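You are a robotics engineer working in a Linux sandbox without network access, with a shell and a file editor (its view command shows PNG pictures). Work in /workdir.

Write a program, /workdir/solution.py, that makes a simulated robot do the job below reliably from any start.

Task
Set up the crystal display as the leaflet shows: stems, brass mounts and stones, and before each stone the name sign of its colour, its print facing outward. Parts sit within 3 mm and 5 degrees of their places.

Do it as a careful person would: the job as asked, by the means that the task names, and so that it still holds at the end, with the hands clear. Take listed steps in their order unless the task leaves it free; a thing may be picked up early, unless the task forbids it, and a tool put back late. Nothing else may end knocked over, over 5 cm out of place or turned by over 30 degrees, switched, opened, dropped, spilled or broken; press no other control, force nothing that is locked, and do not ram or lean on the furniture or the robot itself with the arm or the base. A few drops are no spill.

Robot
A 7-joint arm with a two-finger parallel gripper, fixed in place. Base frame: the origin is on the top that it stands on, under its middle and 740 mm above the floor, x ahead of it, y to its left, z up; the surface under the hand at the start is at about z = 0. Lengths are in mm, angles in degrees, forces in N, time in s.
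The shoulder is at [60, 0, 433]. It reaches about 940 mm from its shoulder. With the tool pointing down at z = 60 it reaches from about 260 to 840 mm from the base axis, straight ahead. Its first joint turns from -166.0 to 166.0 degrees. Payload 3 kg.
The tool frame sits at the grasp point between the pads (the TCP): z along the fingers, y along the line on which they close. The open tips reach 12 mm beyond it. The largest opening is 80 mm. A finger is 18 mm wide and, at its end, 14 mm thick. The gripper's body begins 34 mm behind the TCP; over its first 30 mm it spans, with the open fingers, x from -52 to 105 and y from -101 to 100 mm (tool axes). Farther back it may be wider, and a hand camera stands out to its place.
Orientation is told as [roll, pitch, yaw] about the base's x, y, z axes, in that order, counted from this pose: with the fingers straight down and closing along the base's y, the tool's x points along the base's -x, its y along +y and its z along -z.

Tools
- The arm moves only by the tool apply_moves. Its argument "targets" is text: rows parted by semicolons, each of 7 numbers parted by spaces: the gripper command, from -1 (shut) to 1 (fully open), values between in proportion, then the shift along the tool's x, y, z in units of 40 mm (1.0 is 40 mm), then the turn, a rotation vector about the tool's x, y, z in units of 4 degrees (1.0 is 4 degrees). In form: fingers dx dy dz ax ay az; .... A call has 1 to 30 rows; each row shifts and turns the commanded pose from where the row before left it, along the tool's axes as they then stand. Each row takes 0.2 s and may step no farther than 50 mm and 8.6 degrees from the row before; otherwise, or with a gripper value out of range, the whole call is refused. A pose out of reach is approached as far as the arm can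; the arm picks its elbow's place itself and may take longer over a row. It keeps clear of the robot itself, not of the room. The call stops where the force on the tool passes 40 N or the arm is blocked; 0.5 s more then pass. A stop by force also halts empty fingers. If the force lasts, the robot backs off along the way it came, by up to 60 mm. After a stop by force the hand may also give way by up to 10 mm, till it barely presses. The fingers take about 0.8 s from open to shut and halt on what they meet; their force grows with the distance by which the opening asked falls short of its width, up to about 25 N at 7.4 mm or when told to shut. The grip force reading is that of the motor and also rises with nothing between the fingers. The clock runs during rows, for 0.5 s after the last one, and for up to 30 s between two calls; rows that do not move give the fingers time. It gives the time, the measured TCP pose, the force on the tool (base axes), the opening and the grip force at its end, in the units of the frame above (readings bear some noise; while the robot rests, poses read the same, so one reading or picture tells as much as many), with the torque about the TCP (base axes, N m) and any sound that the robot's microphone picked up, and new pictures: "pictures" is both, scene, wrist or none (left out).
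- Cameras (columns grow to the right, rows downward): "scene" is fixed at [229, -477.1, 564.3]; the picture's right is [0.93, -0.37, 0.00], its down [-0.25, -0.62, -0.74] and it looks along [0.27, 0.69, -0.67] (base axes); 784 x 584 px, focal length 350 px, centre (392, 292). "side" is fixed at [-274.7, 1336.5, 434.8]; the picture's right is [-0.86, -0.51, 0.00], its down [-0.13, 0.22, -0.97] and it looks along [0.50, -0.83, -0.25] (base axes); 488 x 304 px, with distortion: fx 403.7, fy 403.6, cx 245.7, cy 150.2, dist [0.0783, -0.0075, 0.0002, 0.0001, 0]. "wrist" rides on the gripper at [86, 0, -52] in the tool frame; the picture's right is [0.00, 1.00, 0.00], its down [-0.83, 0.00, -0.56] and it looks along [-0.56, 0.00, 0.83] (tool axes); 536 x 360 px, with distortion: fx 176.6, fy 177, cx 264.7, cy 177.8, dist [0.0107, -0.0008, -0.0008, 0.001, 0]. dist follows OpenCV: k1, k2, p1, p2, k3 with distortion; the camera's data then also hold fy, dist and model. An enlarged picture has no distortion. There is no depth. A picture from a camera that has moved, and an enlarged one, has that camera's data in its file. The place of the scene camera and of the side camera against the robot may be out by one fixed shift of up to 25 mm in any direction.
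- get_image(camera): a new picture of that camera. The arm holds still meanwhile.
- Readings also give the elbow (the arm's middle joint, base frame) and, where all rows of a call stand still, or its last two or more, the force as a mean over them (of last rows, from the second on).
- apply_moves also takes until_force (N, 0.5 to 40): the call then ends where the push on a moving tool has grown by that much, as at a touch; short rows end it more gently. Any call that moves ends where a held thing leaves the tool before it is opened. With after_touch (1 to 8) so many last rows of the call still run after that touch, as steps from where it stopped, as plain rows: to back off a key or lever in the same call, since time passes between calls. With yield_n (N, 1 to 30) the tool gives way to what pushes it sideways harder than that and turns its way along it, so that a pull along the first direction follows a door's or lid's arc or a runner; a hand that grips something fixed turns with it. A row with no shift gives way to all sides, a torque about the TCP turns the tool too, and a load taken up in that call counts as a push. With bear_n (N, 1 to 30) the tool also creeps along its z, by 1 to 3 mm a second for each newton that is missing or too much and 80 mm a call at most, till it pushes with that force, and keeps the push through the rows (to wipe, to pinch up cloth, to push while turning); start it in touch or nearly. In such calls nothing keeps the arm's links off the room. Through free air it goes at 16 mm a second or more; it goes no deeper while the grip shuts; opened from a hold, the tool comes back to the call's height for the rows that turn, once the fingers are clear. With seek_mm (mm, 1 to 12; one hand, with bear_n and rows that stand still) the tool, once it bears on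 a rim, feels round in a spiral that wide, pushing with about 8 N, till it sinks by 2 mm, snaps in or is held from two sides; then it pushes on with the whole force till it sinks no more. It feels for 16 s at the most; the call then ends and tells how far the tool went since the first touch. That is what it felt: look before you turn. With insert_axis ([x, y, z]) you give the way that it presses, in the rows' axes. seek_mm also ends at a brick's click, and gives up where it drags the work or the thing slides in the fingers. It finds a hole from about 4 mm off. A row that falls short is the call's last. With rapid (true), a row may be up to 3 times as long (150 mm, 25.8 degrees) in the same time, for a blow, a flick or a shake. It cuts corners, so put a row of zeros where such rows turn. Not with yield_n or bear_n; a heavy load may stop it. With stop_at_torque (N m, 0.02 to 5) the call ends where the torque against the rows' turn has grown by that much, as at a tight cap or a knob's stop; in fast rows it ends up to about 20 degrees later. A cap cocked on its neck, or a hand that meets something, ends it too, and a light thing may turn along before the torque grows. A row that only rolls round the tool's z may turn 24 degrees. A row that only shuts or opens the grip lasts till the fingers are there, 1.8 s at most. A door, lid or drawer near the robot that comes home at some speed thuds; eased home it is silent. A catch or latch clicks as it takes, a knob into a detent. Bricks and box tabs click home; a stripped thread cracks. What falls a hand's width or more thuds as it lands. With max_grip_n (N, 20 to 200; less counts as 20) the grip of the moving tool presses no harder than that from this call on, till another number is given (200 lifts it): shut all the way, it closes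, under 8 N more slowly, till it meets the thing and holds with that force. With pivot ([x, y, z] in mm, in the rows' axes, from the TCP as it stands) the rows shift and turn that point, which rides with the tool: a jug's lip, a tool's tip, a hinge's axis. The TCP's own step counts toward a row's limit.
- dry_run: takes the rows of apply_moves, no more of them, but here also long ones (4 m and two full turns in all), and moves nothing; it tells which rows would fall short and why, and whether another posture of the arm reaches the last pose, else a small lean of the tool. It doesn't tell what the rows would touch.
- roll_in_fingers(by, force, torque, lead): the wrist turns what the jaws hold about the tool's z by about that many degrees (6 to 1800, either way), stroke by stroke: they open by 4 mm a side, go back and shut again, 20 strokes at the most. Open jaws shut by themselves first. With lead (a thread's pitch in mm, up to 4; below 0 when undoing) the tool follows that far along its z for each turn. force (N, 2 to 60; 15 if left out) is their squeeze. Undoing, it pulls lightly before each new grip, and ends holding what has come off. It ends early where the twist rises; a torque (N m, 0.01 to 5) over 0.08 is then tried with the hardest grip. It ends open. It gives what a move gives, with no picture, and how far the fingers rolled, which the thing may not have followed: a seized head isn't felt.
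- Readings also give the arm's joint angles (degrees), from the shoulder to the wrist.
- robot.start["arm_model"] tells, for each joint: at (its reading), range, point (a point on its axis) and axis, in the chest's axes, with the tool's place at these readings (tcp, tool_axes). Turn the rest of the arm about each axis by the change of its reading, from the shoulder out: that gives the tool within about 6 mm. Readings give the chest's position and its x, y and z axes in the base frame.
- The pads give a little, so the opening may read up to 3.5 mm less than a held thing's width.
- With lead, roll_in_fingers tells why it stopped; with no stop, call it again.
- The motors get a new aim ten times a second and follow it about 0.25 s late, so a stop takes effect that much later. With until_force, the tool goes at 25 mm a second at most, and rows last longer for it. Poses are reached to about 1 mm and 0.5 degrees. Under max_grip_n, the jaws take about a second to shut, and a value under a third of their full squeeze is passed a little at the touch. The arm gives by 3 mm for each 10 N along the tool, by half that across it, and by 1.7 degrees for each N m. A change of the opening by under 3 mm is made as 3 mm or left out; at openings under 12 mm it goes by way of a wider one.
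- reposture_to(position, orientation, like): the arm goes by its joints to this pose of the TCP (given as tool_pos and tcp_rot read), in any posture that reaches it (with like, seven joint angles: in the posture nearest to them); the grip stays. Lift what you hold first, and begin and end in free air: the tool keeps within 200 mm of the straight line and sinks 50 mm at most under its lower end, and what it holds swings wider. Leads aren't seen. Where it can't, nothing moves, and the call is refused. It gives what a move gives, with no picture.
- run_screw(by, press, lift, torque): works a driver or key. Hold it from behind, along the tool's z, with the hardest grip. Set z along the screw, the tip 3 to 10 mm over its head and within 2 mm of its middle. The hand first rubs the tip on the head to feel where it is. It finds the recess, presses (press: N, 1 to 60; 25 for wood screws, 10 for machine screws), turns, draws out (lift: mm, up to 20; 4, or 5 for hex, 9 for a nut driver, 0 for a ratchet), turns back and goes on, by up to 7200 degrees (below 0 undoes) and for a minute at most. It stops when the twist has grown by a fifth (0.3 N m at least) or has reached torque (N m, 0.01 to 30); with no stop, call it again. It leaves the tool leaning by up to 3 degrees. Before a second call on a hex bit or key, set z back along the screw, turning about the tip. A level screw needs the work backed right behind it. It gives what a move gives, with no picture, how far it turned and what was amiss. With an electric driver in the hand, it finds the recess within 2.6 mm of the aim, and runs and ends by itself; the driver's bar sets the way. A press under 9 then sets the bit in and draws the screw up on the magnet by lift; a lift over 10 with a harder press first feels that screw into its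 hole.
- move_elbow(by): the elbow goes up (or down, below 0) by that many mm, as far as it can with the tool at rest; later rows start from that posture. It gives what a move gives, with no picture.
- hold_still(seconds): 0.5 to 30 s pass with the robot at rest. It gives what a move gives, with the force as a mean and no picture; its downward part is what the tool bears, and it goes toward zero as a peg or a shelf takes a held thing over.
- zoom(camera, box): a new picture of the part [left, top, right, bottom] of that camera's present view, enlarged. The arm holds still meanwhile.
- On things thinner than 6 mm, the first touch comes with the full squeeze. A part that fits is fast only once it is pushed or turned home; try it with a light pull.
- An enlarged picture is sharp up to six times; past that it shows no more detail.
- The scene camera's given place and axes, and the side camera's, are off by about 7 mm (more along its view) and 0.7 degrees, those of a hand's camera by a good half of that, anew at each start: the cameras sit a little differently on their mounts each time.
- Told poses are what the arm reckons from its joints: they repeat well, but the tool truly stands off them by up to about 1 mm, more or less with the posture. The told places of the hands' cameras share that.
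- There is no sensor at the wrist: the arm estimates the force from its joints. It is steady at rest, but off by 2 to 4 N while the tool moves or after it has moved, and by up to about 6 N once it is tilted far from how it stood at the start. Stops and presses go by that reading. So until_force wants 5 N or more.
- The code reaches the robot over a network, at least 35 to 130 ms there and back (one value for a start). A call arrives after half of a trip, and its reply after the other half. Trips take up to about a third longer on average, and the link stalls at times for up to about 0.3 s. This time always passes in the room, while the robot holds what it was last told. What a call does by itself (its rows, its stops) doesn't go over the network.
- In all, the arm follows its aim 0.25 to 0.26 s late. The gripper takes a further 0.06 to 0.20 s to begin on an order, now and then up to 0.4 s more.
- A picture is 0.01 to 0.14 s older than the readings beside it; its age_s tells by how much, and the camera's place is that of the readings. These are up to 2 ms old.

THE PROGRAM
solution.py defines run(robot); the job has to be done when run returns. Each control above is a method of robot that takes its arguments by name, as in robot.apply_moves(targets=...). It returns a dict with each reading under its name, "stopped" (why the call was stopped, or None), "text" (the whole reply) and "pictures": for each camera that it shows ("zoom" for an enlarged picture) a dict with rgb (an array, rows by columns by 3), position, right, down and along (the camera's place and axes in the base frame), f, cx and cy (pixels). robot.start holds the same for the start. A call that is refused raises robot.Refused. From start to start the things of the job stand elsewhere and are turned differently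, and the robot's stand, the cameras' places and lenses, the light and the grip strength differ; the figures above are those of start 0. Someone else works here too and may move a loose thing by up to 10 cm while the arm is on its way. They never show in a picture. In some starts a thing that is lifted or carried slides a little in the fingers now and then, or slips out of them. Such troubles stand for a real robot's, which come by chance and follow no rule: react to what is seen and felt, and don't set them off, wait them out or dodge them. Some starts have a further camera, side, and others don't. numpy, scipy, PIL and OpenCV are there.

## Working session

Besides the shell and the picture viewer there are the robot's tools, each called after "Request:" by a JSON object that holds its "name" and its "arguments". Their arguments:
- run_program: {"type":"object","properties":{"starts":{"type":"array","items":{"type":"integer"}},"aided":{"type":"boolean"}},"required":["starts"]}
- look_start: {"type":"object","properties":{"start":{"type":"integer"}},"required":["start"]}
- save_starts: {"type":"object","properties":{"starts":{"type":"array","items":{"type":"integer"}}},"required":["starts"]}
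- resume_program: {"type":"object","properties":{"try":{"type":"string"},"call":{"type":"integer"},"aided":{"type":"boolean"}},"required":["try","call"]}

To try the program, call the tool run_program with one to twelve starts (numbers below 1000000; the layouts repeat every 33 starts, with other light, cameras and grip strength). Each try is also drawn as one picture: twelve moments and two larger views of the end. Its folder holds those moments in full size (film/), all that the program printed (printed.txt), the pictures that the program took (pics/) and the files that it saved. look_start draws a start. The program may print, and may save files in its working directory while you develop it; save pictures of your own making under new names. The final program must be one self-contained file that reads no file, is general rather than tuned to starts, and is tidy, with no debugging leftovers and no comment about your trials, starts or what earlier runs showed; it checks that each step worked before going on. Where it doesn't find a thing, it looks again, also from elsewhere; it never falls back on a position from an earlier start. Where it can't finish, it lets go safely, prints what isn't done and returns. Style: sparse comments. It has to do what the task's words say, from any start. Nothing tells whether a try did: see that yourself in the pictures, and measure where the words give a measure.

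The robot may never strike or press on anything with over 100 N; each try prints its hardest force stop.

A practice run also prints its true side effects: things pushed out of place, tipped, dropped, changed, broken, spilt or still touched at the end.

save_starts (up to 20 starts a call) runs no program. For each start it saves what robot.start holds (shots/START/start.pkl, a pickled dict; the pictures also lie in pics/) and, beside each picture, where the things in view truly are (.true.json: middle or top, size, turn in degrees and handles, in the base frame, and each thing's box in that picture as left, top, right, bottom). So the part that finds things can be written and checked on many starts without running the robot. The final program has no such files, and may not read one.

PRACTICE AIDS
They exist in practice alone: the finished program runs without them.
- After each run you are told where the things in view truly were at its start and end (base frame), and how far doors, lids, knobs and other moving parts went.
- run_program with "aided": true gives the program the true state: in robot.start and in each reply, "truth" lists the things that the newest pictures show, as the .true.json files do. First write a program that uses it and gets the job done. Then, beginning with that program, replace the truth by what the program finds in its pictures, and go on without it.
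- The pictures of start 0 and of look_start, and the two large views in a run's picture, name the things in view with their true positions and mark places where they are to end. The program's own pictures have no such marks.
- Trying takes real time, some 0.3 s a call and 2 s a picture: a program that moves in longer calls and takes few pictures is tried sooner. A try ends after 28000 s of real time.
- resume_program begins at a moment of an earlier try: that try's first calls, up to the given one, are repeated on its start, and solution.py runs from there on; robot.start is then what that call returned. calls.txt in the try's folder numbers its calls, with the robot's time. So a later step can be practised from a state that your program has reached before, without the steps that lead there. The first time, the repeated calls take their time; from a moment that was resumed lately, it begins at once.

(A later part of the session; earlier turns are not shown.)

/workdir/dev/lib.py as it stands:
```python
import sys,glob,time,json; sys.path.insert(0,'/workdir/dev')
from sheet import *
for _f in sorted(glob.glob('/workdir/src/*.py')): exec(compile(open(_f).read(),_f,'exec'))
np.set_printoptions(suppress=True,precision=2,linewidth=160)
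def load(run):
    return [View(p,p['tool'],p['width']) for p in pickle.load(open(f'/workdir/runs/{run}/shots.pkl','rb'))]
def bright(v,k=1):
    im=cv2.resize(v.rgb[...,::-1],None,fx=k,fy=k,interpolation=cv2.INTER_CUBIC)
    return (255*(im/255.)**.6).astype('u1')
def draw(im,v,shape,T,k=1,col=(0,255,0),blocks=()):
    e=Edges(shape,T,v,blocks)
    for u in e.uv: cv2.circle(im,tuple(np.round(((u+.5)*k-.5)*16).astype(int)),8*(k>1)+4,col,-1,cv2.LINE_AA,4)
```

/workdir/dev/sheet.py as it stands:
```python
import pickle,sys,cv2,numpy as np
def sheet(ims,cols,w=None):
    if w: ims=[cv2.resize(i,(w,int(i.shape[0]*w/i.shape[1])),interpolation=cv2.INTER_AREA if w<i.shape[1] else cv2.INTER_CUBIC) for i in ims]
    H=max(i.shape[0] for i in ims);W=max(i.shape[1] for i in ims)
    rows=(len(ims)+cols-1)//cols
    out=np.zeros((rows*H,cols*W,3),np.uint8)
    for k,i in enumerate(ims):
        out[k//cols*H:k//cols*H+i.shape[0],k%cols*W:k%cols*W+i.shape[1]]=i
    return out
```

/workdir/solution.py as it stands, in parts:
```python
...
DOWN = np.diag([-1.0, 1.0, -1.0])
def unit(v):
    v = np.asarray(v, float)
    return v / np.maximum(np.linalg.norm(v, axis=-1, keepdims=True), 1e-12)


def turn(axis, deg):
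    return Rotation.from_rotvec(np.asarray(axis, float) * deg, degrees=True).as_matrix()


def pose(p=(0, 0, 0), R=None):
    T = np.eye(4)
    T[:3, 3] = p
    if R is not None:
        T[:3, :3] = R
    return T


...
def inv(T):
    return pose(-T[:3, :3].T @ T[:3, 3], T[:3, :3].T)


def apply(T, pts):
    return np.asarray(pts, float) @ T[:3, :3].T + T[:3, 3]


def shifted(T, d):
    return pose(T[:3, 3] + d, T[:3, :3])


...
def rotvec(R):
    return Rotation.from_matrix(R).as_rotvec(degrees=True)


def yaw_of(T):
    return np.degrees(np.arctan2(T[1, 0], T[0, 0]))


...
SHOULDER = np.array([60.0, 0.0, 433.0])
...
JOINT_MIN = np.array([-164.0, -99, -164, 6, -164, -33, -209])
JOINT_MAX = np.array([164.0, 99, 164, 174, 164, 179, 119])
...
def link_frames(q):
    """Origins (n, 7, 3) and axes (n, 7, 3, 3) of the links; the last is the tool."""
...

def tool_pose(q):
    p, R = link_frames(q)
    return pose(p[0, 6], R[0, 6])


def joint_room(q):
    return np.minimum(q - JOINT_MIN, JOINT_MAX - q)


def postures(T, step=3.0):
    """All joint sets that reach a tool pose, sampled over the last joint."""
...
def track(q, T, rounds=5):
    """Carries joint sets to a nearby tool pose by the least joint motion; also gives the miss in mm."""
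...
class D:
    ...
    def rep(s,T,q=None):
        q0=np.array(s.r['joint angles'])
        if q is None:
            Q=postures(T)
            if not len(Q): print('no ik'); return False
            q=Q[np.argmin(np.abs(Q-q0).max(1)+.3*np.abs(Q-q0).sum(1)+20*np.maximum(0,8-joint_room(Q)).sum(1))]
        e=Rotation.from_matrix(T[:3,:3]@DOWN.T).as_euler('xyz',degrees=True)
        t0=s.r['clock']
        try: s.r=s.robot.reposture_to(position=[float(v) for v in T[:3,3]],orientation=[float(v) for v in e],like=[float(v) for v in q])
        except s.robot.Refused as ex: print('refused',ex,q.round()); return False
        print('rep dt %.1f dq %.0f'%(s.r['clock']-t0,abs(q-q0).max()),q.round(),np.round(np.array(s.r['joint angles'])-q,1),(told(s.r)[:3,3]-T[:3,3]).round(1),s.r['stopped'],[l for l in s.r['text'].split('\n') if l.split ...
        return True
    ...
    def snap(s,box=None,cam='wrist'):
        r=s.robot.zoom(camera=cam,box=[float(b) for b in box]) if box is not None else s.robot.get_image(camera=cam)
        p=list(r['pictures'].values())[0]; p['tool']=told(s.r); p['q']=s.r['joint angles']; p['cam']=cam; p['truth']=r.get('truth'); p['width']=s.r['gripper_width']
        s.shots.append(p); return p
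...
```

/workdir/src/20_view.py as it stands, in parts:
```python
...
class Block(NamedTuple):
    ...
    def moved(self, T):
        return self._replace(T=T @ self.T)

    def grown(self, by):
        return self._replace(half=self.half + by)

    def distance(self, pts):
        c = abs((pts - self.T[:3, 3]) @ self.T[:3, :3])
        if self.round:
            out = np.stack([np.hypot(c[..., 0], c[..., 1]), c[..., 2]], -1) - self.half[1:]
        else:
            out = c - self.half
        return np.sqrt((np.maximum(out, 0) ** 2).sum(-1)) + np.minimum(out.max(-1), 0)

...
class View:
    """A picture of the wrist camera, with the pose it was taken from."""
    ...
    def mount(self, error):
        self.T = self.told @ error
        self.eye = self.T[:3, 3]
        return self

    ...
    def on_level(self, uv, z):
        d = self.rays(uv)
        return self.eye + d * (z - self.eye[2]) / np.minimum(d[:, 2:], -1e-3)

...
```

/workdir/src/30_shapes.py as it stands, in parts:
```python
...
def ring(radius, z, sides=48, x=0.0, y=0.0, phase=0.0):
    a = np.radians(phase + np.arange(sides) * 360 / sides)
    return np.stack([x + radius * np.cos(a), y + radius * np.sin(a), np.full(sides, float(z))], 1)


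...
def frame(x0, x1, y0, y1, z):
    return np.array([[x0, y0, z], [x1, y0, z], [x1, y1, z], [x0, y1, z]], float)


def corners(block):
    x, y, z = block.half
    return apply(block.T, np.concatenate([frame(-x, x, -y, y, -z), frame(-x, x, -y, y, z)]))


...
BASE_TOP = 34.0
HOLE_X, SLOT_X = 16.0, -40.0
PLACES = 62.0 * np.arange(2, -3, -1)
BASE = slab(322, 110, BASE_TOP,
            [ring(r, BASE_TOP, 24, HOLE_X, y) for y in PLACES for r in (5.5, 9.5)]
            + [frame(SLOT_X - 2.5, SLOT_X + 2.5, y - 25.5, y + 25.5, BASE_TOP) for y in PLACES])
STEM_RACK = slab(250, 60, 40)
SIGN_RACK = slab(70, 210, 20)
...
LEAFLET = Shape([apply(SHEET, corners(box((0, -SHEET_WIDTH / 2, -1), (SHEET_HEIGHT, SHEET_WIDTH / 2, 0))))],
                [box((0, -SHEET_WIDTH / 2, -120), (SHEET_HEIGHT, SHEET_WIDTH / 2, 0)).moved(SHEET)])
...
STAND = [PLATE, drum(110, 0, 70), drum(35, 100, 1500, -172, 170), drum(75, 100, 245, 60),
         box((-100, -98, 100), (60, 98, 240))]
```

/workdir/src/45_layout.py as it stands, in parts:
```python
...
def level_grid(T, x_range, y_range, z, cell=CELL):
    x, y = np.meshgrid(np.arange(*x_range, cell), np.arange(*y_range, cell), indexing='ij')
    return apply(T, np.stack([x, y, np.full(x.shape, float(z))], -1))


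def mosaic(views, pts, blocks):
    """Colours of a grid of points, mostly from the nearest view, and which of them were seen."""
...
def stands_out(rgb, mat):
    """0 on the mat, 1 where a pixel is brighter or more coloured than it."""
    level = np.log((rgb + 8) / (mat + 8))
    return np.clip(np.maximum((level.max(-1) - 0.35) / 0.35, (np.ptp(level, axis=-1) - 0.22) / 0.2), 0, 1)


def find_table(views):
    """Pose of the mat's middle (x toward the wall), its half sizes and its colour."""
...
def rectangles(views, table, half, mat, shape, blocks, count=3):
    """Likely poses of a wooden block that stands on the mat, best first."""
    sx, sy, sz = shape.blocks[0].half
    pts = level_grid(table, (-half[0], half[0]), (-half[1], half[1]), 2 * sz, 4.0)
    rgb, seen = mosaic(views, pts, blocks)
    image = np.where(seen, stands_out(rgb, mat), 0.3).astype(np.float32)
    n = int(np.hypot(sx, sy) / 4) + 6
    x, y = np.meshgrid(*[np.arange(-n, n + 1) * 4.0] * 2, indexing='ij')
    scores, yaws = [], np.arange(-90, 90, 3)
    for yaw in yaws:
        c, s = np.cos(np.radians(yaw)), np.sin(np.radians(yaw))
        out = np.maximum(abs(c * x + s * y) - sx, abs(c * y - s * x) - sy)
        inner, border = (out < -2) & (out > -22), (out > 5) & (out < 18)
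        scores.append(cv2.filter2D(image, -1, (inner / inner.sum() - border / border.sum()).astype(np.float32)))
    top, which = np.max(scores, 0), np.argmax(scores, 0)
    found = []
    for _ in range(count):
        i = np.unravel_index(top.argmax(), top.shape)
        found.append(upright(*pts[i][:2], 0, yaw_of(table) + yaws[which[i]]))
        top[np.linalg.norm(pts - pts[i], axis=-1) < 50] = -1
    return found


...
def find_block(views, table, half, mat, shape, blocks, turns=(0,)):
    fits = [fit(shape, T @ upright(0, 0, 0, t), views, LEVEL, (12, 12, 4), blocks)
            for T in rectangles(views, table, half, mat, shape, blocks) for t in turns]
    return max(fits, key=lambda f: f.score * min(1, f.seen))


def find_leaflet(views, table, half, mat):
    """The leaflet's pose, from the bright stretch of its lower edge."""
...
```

View /workdir/dev/a.png

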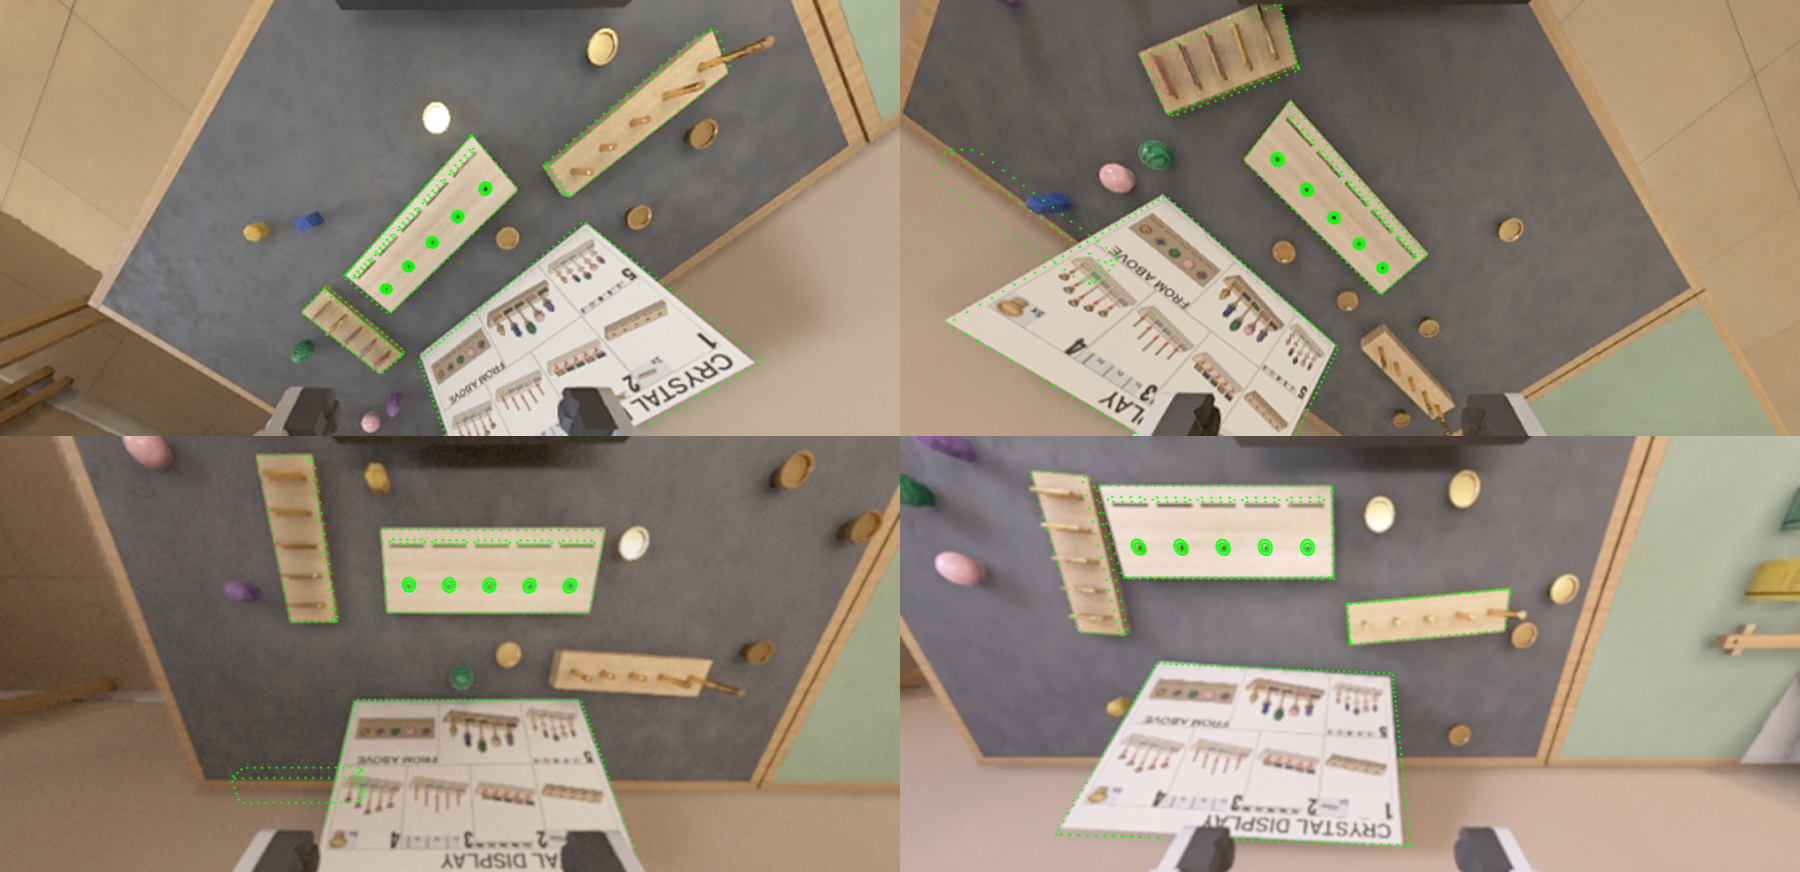

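```bash
cd /workdir; python3 - <<'E'
s=open('/workdir/src/45_layout.py').read()
s=s.replace('''    pts = level_grid(table, (-half[0], half[0]), (-half[1], half[1]), 2 * sz, 4.0)
    rgb, seen = mosaic(views, pts, blocks)
    image = np.where(seen, stands_out(rgb, mat), 0.3).astype(np.float32)
''','''    pts = level_grid(table, (-half[0], half[0]), (-half[1], half[1]), 2 * sz, 4.0)
    rgb, seen = mosaic(views, pts, blocks)
    image = np.where(seen, stands_out(rgb, mat), 0.3).astype(np.float32)
    room = (half - abs(apply(inv(table), pts)[..., :2])).min(-1)
''')
s=s.replace('''    top, which = np.max(scores, 0), np.argmax(scores, 0)
''','''    top, which = np.where(room > 50, np.max(scores, 0), -1), np.argmax(scores, 0)
''')
open('/workdir/src/45_layout.py','w').write(s)
s=open('/workdir/src/30_shapes.py').read()
s=s.replace("16.0, -40.0","16.0, -35.0")
open('/workdir/src/30_shapes.py','w').write(s)
E
cat > src/50_plan.py <<'E'


# ---------------------------------------------------------------- keeping clear

# Balls (x, y, z, radius) that cover the arm, by link, and the hand, in the tool's frame.
ARM_BALLS = {
    2: [(0, 0, -200, 62), (0, 0, -130, 60), (0, 0, -70, 60)],
    3: [(0, 0, -55, 60), (0, 0, 55, 60), (-50, 50, 0, 60)],
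    4: [(0, 0, -280, 60), (0, 10, -220, 60), (0, 55, -165, 45), (0, 78, -115, 38), (0, 82, -65, 40),
        (0, 60, 0, 60), (0, 90, 0, 46)],
    5: [(0, 0, 8, 52), (44, 0, 5, 50), (88, 40, 0, 48), (88, -10, 0, 47)],
}
HAND_BALLS = np.array(
    [(x, y, -45, 11) for x in (-9, 0, 9) for y in np.linspace(-91, 91, 15)]
    + [(0, y, z, 21) for y in np.linspace(-83, 83, 9) for z in (-62, -82)]
    + [(-41, y, z, 13.5) for y in (-7, 7) for z in (-52, -68)]
    + [(88, -6, -61, 19), (88, 6, -61, 19), (58, 0, -77, 11), (40, 0, -84, 11), (0, 0, -96, 32), (0, 0, -125, 46),
       (0, 0, -155, 45), (0, -66, -122, 25), (0, 60, -118, 16), (0, 90, -105, 14)], float)
FINGER_BALLS = np.array([(x, y, z, 5) for x in (-4.5, 4.5) for y in (5, 9.5) for z in (7.5, -2)]
                        + [(0, 11, -12, 9.5), (0, 15, -24, 11.5)], float)
ARM_LINK = np.concatenate([[k] * len(b) for k, b in ARM_BALLS.items()])
ARM_SPOT = np.concatenate([np.array(b, float) for b in ARM_BALLS.values()])
FAR = 60.0


def finger_balls(opening):
    one = FINGER_BALLS + [0, opening / 2, 0, 0]
    return np.r_[one, one * [1, -1, 1, 1]]


def hand_balls(opening):
    return np.r_[HAND_BALLS, finger_balls(opening)]


def balls_of(shape, T):
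    """Balls that fill a shape."""
    balls = []
    for block in shape.blocks:
        r = min(block.half.min(), 7.0)
        steps = [np.linspace(r - h, h - r, int(np.ceil((h - r) / 4)) + 1) for h in block.half]
        pts = np.stack(np.meshgrid(*steps), -1).reshape(-1, 3)
        if block.round:
            pts = np.concatenate([ring(block.half[0] - r, z, 12 if block.half[0] > r else 1) for z in steps[2]])
        balls.append(np.c_[apply(T @ block.T, pts), np.full(len(pts), r)])
    return np.concatenate(balls)


def gaps(pts, radii, blocks):
    """Least distance of each set of balls (n, balls, 3) from the blocks, up to FAR."""
    least = np.full(len(pts), FAR)
    middle = pts.mean(1)
    size = (np.linalg.norm(pts - middle[:, None], axis=-1) + radii).max(1)
    for block in blocks:
        near = block.distance(middle) - size < least
        if near.any():
            least[near] = np.minimum(least[near], (block.distance(pts[near]) - radii).min(1))
    return least


def carried(balls, origins, axes):
    return balls[:, :3] @ axes.transpose(0, 2, 1) + origins[:, None]


def hand_gaps(poses, balls, blocks):
    poses = np.reshape(poses, (-1, 4, 4))
    return gaps(carried(balls, poses[:, :3, 3], poses[:, :3, :3]), balls[:, 3], blocks)


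def segment_gaps(pts, radii, a, b, radius):
    run = (b - a)[:, None]
    part = np.clip(((pts - a[:, None]) * run).sum(-1) / (run ** 2).sum(-1), 0, 1)
    return (np.linalg.norm(pts - a[:, None] - part[..., None] * run, axis=-1) - radii).min(1) - radius


def arm_gaps(q, blocks):
    """Clearance of the arm's links from the blocks, and of wrist and hand from the arm."""
    p, R = link_frames(q)
    pts = p[:, ARM_LINK] + np.einsum('nbij,bj->nbi', R[:, ARM_LINK], ARM_SPOT[:, :3])
    least = gaps(pts, ARM_SPOT[:, 3], blocks)
    big = HAND_BALLS[HAND_BALLS[:, 3] > 13]
    hand = carried(big, p[:, 6], R[:, 6])
    ends = np.concatenate([pts[:, -7:], hand], 1)
    radii = np.r_[ARM_SPOT[-7:, 3], big[:, 3]]
    across = 65 * R[:, 1, :, 2]
    for a, b in ((p[:, 0] - 200 * Z, p[:, 0]), (p[:, 0] - across, p[:, 0] + across), (p[:, 0], p[:, 2])):
        least = np.minimum(least, segment_gaps(ends, radii, a, b, 58) + 6)
    return np.minimum(least, segment_gaps(hand, big[:, 3], p[:, 4] - 120 * R[:, 4, :, 2], p[:, 3], 55) + 6)


def posture_costs(q):
    room = joint_room(q)
    return ((np.maximum(0, 1 - room / [25, 25, 25, 12, 25, 25, 25]) ** 2).sum(1) * 3
            + (q[:, 2] / 110) ** 2 + (q[:, 4] / 110) ** 2 + (np.maximum(0, abs(q[:, 0]) - 100) / 50) ** 2)


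def best_postures(poses, blocks, start=None, count=1):
    """Postures for the last of a row of nearby tool poses from which the others can be tracked.

    Each comes as (cost, joints at every pose)."""
    q = postures(poses[0])
    q = q[joint_room(q).min(1) > 2.5]
    if not len(q):
        return []
    q = q[np.argsort(posture_costs(q))[:70]]
    cost, trail = np.zeros(len(q)), np.zeros((len(q), 0, 7))
    for k, T in enumerate(poses):
        miss = 0
        if k:
            q, miss = track(q, T)
        gap = arm_gaps(q, blocks)
        keep = (miss < 0.5) & (joint_room(q).min(1) > 2.5) & (gap > 8)
        if not keep.any():
            return []
        cost = np.maximum(cost, posture_costs(q) + 2 * np.maximum(0, 1 - gap / 40) ** 2)[keep]
        q, trail = q[keep], np.concatenate([trail, q[:, None]], 1)[keep]
    cost = cost + (abs(trail[:, -1] - trail[:, 0]).max(1) / 50) ** 2
    if start is not None:
        cost = cost + abs(q - start) @ [1, 1, 1, 1, 1, 1, 0.5] / 400
    picks = []
    for i in np.argsort(cost):
        if len(picks) < count and all(abs(q[i] - t[-1]).max() > 30 for _, t in picks):
            picks.append((cost[i], trail[i]))
    return picks


class Router:
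    """Finds ways through joint space that keep arm, hand and load off the blocks."""

    def __init__(self, balls, blocks):
        self.balls, self.blocks = balls, blocks
        self.rng = np.random.default_rng(1)

    def gaps(self, q):
        p, R = link_frames(q)
        hand = gaps(carried(self.balls, p[:, 6], R[:, 6]), self.balls[:, 3], self.blocks)
        lean = R[:, 6, 2, 2]
        return np.where(lean > 0.3, -1, np.minimum(hand, arm_gaps(q, self.blocks)))

    def clear(self, a, b):
        q = np.linspace(a, b, int(abs(b - a) @ [0.9, 0.9, 0.7, 0.7, 0.3, 0.3, 0.15]) + 3)
        need = np.full(len(q), self.margin)
        for end, gap in self.ends:
            need = np.minimum(need, gap - 1.5 + 0.6 * abs(q - end).max(1))
        return all((self.gaps(q[k::4]) >= need[k::4]).all() for k in (2, 0, 1, 3) if k < len(q))

    def lifted(self, q, height):
        T = tool_pose(q)
        for z in np.arange(T[2, 3] + 40, height + 39, 40):
            T[2, 3] = z
            inward = T[:3, 3] - SHOULDER
            T[:2, 3] += unit(inward[:2]) * np.clip(400 - np.hypot(*inward[:2]), -1, 1) * 12
            higher, miss = track(q, T)
            if miss[0] < 30:
                q = np.clip(higher[0], JOINT_MIN + 3, JOINT_MAX - 3)
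        return q

    def route(self, start, goal):
        self.ends = [(q, self.gaps(q)[0]) for q in (start, goal)]
        for self.margin in (22.0, 12.0):
            for height in (0, 130, 190, 250, 320, 400):
                way = [start, self.lifted(start, height), self.lifted(goal, height), goal]
                if all(self.clear(a, b) for a, b in zip(way, way[1:])):
                    return self.shortened(way)
            way = self.explore(start, goal)
            if way:
                return self.shortened(way)
        return None

    def explore(self, start, goal):
        trees = [[(start, None)], [(goal, None)]]
        for k in range(260):
            mix = self.rng.uniform()
            aim = mix * start + (1 - mix) * goal + self.rng.normal(0, 1, 7) * [25, 25, 25, 25, 30, 30, 20]
            aim = np.clip(aim, JOINT_MIN + 5, JOINT_MAX - 5)
            tips = []
            for tree in trees[::1 if k % 2 else -1]:
                node = min(tree, key=lambda n: abs(n[0] - aim).sum())
                reach = min(1, (400 if tips else 30) / max(abs(aim - node[0]).max(), 1e-6))
                aim = node[0] + reach * (aim - node[0])
                if not self.clear(node[0], aim):
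                    break
                tree.append((aim, node))
                tips.append(tree[-1])
            if len(tips) == 2:
                halves = [[], []]
                for half, node in zip(halves, tips[::1 if k % 2 else -1]):
                    while node:
                        half.append(node[0])
                        node = node[1]
                return halves[0][::-1] + halves[1][1:]
        return None

    def shortened(self, way):
        short, i = [way[0]], 0
        while i < len(way) - 1:
            i = next(j for j in range(len(way) - 1, i, -1) if j == i + 1 or self.clear(way[i], way[j]))
            if abs(way[i] - short[-1]).max() > 1e-6:
                short.append(way[i])
        return short
E
cat > src/60_arm.py <<'E'


# ---------------------------------------------------------------- driving the arm

class Arm:
    """The robot's controls in terms of poses, with its latest readings."""

    def __init__(self, robot):
        self.robot = robot
        self.grip = 1.0
        self.error = np.eye(4)
        self.read(robot.start)

    def read(self, reply):
        self.reply = reply
        R = Rotation.from_euler('xyz', reply['tcp_rot'], degrees=True).as_matrix() @ DOWN
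        self.T = pose(reply['tool_pos'], R)
        self.q = np.array(reply['joint angles'], float)
        self.opening = float(reply['gripper_width'])
        self.force = np.array(reply['ft_force'], float)
        self.stopped = reply['stopped']

    def rows(self, start, goal, step, rest=0):
        shift, spin = goal[:3, 3] - start[:3, 3], rotvec(start[:3, :3].T @ goal[:3, :3])
        count = int(np.clip(np.ceil(max(np.linalg.norm(shift) / step, np.linalg.norm(spin) / 6)), 1, 30 - rest))
        rows = [np.r_[self.grip, (start[:3, :3] @ turn(spin, k / count)).T @ shift / count / 40, spin / count / 4]
                for k in range(count)]
        rows += [np.r_[self.grip, np.zeros(6)]] * rest
        return ';'.join(' '.join('%.5f' % v for v in row) for row in rows)

    def miss(self, goal):
        return np.linalg.norm(goal[:3, 3] - self.T[:3, 3])

    def slide(self, goal, step=20.0, rest=0, **options):
        """Moves the tool in a straight line; tells whether it went unhindered."""
        self.read(self.robot.apply_moves(targets=self.rows(self.T, goal, step, rest), **options))
        return not self.stopped and self.miss(goal) < 3

    def can_slide(self, goal):
        return 'fall short:' not in self.robot.dry_run(targets=self.rows(self.T, goal, 20.0))['text']

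    def open_to(self, width):
        self.grip = float(np.clip(width / 40 - 1, -1, 1))
        self.slide(self.T, rest=2)

    def hop(self, q):
        T = tool_pose(q)
        angles = Rotation.from_matrix(T[:3, :3] @ DOWN.T).as_euler('xyz', degrees=True)
        try:
            self.read(self.robot.reposture_to(position=T[:3, 3].tolist(), orientation=angles.tolist(),
                                              like=q.tolist()))
        except self.robot.Refused:
            return False
        return not self.stopped and self.miss(T) < 6

    def follow(self, way):
        for a, b in zip(way, way[1:]):
            for q in np.linspace(a, b, int(np.ceil((abs(b - a) / [45, 35, 45, 35, 50, 50, 120]).max())) + 1)[1:]:
                if not self.hop(q):
                    return False
        return True

    def look(self, around=None, border=1.15):
        """A wrist picture, enlarged to the given points if there are any."""
        if around is None:
            picture = self.robot.get_image(camera='wrist')['pictures']['wrist']
        else:
            lens = self.robot.start['pictures']['wrist']
            size = np.array(lens['rgb'].shape[1::-1], float)
            c = apply(inv(self.T @ CAMERA @ self.error), around)
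            uv = np.clip(c[:, :2] / np.maximum(c[:, 2:], 1) * lens['f'] + [lens['cx'], lens['cy']], 0, size)
            half = size / 2 * np.clip((np.ptp(uv, axis=0) * border / size).max(), 1 / 6, 0.99)
            middle = np.clip((uv.min(0) + uv.max(0)) / 2, half, size - half)
            frame_box = np.r_[middle - half, middle + half].round(1).tolist()
            picture = self.robot.zoom(camera='wrist', box=frame_box)['pictures']['zoom']
        return View(picture, self.T, self.opening).mount(self.error)
E
cat > dev/e5.py <<'E'
import pickle,time
def tool_at(p,yaw,tilt): return pose(p,turn(Z,yaw)@turn(Y,tilt)@DOWN)
def run(robot):
    arm=Arm(robot); shots=[]
    def snap(around=None,tag=''):
        v=arm.look(around); shots.append((tag,v.__dict__.copy())); del shots[-1][1]['smooth']; return v
    q=np.array([0,-34,0,142,0,82,0.]);V=[]
    h0=np.degrees(np.arctan2(arm.T[1,3],arm.T[0,3]-60));hs=[-90,-45,0,45,90]
    for h in [h0]+(hs if h0<0 else hs[::-1]):
        q[0]=h; arm.hop(q.copy())
        if h!=h0: V.append(snap(tag='survey'))
    table,half,mat=find_table(V)
    L=find_leaflet(V,table,half,mat)
    bl=STAND+[b.moved(L.T).grown(3) for b in LEAFLET.blocks]; out=[]
    for sh,tu in ((BASE,(0,180)),(STEM_RACK,(0,)),(SIGN_RACK,(0,))):
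        f=find_block(V,table,half,mat,sh,bl,tu);out.append(f.T);bl=bl+[b.moved(f.T).grown(3) for b in sh.blocks]
    base,stems,signs=out
    blocks=[b.grown(5) for b in bl]+[box((-3000,-3000,-100),(3000,3000,70)),box((half[0]+15,-2000,0),(2000,2000,2000)).moved(table),box((-10,-110,0),(10,110,135)).moved(stems)]
    def view(p,dist,yaw,tilt,pts,tag,alpha=25):
        R=turn(Z,yaw)@turn(Y,tilt)@DOWN
        d=R@turn(Y,-alpha)@Z
        T=pose(np.array(p)-d*dist-R@CAMERA[:3,3],R)
        if hand_gaps(T,hand_balls(80),blocks)[0]<8: return
        P=best_postures([T],blocks,arm.q)
        if not P: return
        t=time.time();way=Router(hand_balls(80),blocks).route(arm.q,P[0][1][-1])
        if way is None: print('no way',tag);return
        t1=time.time();ok=arm.follow(way)
        print(tag,yaw,tilt,ok,len(way),'%.1f %.1f'%(t1-t,time.time()-t1),(arm.q-way[-1]).round(),arm.stopped)
        for a in pts: snap(a,tag)
        return True
    by=yaw_of(base);cb=apply(base,BASE.points)
    for yaw,tilt in ((0,0),(0,25),(0,-20),(90,0),(-90,0),(180,0),(45,15),(-45,15),(135,10),(-135,10)):
        view(apply(base,(0,0,34)),230,by+yaw,tilt,[cb,apply(base,frame(-55,55,-45,45,34))],'base')
    for yaw in (0,90,180,-90,45):
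        view(apply(signs,(0,0,30)),190,by+yaw,0,[apply(signs,SIGN_RACK.points),apply(signs,frame(-30,30,-25,25,30))],'signs')
        view(apply(stems,(0,0,60)),220,by+yaw,0,[apply(stems,np.r_[STEM_RACK.points,frame(0,0,-100,100,135)]),apply(stems,frame(-20,20,-20,20,55))],'stems')
    for name,p in PARTS:
        n=0
        for yaw,tilt in ((0,0),(90,-15),(180,0),(-90,-15),(45,0),(-45,0),(135,0),(-135,0)):
            if n<4 and view(p,175,by+yaw,tilt,[p+corners(box((-22,-22,-25),(22,22,25)))],name,30): n+=1
    arm.slide(shifted(arm.T,[0,0,40]))
    for k in range(4):
        arm.slide(arm.T);print('zero',arm.T[:3,3],arm.reply['tcp_rot'])
    for d in ([.3,0,0],)*4+([-.3,0,0],)*4+([0,.3,0],)*4:
        arm.slide(shifted(arm.T,d));print(d,arm.T[:3,3],arm.reply['tcp_rot'])
    G=shifted(arm.T,[10,-20,30])
    for k in range(5):
        arm.slide(G);print('conv',(arm.T[:3,3]-G[:3,3]).round(2),rotvec(arm.T[:3,:3]@G[:3,:3].T).round(2))
    pickle.dump((shots,out,L.T),open('shots.pkl','wb'))
    print('\n'*3000)
PARTS=[('mount',np.array([351,344,13.])),('purple',np.array([496,-474,33.])),('green',np.array([610,-268,29.])),('blue',np.array([346,-330,35.])),('pink',np.array([807,-234,22.])),('yellow',np.array([342,-170,25.])),('mount2',np.array([442,37,13.]))]
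E
cat src/*.py dev/e5.py > solution.py
python3 - <<'E'
exec(open('/workdir/dev/lib.py').read())
for s in (14,8,7):
    V=load(f'006_start{s}')[:5];t=time.time()
    table,half,mat=find_table(V)
    L=find_leaflet(V,table,half,mat)
    bl=STAND+[b.moved(L.T).grown(3) for b in LEAFLET.blocks]
    for sh,tu in ((BASE,(0,180)),(STEM_RACK,(0,)),(SIGN_RACK,(0,))):
        f=find_block(V,table,half,mat,sh,bl,tu);bl=bl+[b.moved(f.T).grown(3) for b in sh.blocks];print(f.T[:2,3],round(yaw_of(f.T)),round(f.score,2),end=' | ')
    print()
V=load('006_start17');print(V[2].on_level([[0,0]],25))
g=level_grid(np.eye(4),(250,450),(-260,-100),25);rgb,_=mosaic(V[:5],g,[]);y=rgb[...,0]-rgb[...,2];y[rgb[...,2]>60]=0;print(g[np.unravel_index(ndimage.gaussian_filter(y,2).argmax(),y.shape)])
bl+=[box((-3000,-3000,-100),(3000,3000,0))]
t=time.time();P=best_postures([pose((300,-200,50),DOWN),pose((300,-200,120),DOWN)],bl,None,3);print(time.time()-t,[(round(c,2),q[-1]) for c,q in P])
t=time.time();print(Router(hand_balls(80),bl).route(np.array([90,-34,0,142,0,82,0.]),P[0][1][-1]),time.time()-t)
E
```

```text
[388.29  -6.45] -45 0.72 | [732.63 138.75] -49 0.72 | [ 187.78 -179.87] -74 0.6 | 
[280.43  69.01] 0 0.72 | [435.03 319.77] -4 0.77 | [ 245.51 -220.4 ] 1 0.66 | 
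[460.02  65.63] -45 0.51 | [771.88 197.97] -47 0.44 | [ 334.75 -115.79] -46 0.65 | 
[[ 124.6 -584.5   25. ]]
[ 340. -167.   25.]
0.006684303283691406 [(np.float64(0.55), array([-43.84,  16.2 ,  -4.89, 165.83, -34.61,  -2.4 , -13.95])), (np.float64(0.55), array([-34.99,  16.3 ,   4.78, 165.51,  37.45,  -2.2 , -67.84])), (np.float64(0.81), array([-39.49,  15.62,   1.26, 167.69,   5.86,  -3.32, -44.12]))]
[array([ 90., -34.,   0., 142.,   0.,  82.,   0.]), array([-43.84,  16.2 ,  -4.89, 165.83, -34.61,  -2.4 , -13.95])] 0.024065256118774414
```

Request:
{"name": "run_program", "arguments": {"starts": [17]}}

```text
start 17: the program ran to its end; ended at 308 s after 222 calls; force stops 0; side effects: none; picture: runs/007_start17/film.png
truly, at the start (base frame, mm): short brass stem middle [265.0, 244.0, 42.0], turned -45.0 degrees; brass mount middle [179.0, 139.0, 13.0], turned -124.0 degrees; purple amethyst stone middle [496.0, -474.0, 33.0], turned 19.0 degrees; purple name sign middle [559.0, -155.0, 28.0], turned -44.0 degrees; medium brass stem middle [194.0, 315.0, 57.0], turned -45.0 degrees; brass mount middle [442.0, 37.0, 13.0], turned -148.0 degrees; pink rose quartz stone middle [807.0, -234.0, 22.0], turned -117.0 degrees; pink name sign middle [614.0, -97.0, 28.0], turned -44.0 degrees; long brass stem middle [159.0, 350.0, 72.0], turned -45.0 degrees; brass mount middle [399.0, 103.0, 13.0], turned 58.0 degrees; green malachite stone middle [610.0, -268.0, 29.0], turned -10.0 degrees; green name sign middle [503.0, -213.0, 28.0], turned -44.0 degrees; medium brass stem middle [301.0, 209.0, 57.0], turned -45.0 degrees; brass mount middle [351.0, 344.0, 13.0], turned -116.0 degrees; blue lapis stone middle [346.0, -330.0, 35.0], turned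 -36.0 degrees; blue name sign middle [586.0, -126.0, 28.0], turned -44.0 degrees
truly, at the end (base frame, mm): short brass stem middle [265.0, 244.0, 42.0], turned -45.0 degrees; brass mount middle [179.0, 139.0, 13.0], turned -124.0 degrees; purple amethyst stone middle [496.0, -474.0, 33.0], turned 19.0 degrees; purple name sign middle [559.0, -155.0, 28.0], turned -44.0 degrees; medium brass stem middle [194.0, 315.0, 57.0], turned -45.0 degrees; brass mount middle [442.0, 37.0, 13.0], turned -148.0 degrees; pink rose quartz stone middle [807.0, -234.0, 22.0], turned -117.0 degrees; pink name sign middle [614.0, -97.0, 28.0], turned -44.0 degrees; long brass stem middle [159.0, 350.0, 72.0], turned -45.0 degrees; brass mount middle [399.0, 103.0, 13.0], turned 58.0 degrees; green malachite stone middle [610.0, -268.0, 29.0], turned -10.0 degrees; green name sign middle [503.0, -213.0, 28.0], turned -44.0 degrees; medium brass stem middle [301.0, 209.0, 57.0], turned -45.0 degrees; brass mount middle [351.0, 344.0, 13.0], turned -116.0 degrees; blue lapis stone middle [346.0, -330.0, 35.0], turned -36.0 degrees; blue name sign middle [586.0, -126.0, 28.0], turned -44.0 degrees
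```

```bash
cd /workdir; grep . runs/007_start17/printed.txt | cut -c1-120 | (head -14; echo; tail -23); grep -c "False\|no way" runs/007_start17/printed.txt; cat >> dev/lib.py <<'E'
def load2(run):
    d=pickle.load(open(f'/workdir/runs/{run}/shots.pkl','rb'));out=[]
    for tag,dd in d[0]:
        v=View.__new__(View);v.__dict__.update(dd);v.smooth=cv2.GaussianBlur(v.rgb.astype(np.float32),(0,0),.7);v.tag=tag;out.append(v)
    return (out,)+tuple(d[1:])
E
python3 - <<'E'
exec(open('/workdir/dev/lib.py').read())
V,out,L=load2('007_start17')
from collections import Counter;print(Counter(v.tag for v in V))
g=lambda t:[v for v in V if v.tag==t]
ims=[g('base')[1],g('signs')[1],g('signs')[5],g('stems')[1],g('stems')[0],g('mount')[0],g('mount2')[1]]+[g(k)[0] for k in('purple','green','blue','pink','yellow') if g(k)]
cv2.imwrite('dev/a.png',sheet([bright(v) for v in ims],4,460))
E
```

```text
base 45.3492394413783 0 True 2 0.0 3.5 [ 0.  4. -1.  0. -2. -3.  2.] None
base 45.3492394413783 25 True 2 0.0 2.2 [-0. -0.  0.  0. -0. -0.  0.] None
base 45.3492394413783 -20 True 2 0.0 1.7 [ 2. -0. -2.  1.  2. -1. -2.] None
base 135.3492394413783 0 True 2 0.0 3.4 [ 1.  4. -2.  1. -5. -3.  3.] None
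base -44.6507605586217 0 True 2 0.0 2.1 [ 0.  1. -0.  0. -0. -1.  0.] None
base 225.3492394413783 0 True 2 0.0 1.0 [-0.  2. -0.  0. -1. -2.  1.] None
base 90.3492394413783 15 True 2 0.0 2.3 [-1.  4. -0.  0. -3. -3.  1.] None
base 0.34923944137830176 15 True 2 0.0 1.6 [-5.  0.  5. -0. -0.  0.  0.] None
base 180.3492394413783 10 True 2 0.0 1.9 [ 1.  0. -1. -1.  3. -0. -4.] None
base -89.6507605586217 10 True 2 0.0 1.1 [ 1.  3. -2.  0. -2. -2.  1.] None
signs 45.3492394413783 0 True 2 0.0 1.3 [-0.  0.  0. -0. -0.  0. -0.] None
stems 45.3492394413783 0 True 2 0.0 1.4 [-2. -1.  2. -0.  3.  1. -2.] None
signs 135.3492394413783 0 True 3 0.0 2.3 [ 1.  0. -1. -0.  1.  0. -0.] None
stems 135.3492394413783 0 True 3 0.1 2.2 [ 0.  1. -0.  0. -2. -1.  1.] None

0
Counter({'base': 20, 'signs': 10, 'stems': 10, 'survey': 5, 'mount': 4, 'purple': 4, 'green': 4, 'blue': 4, 'pink': 4, 'yellow': 4, 'mount2': 4})
```

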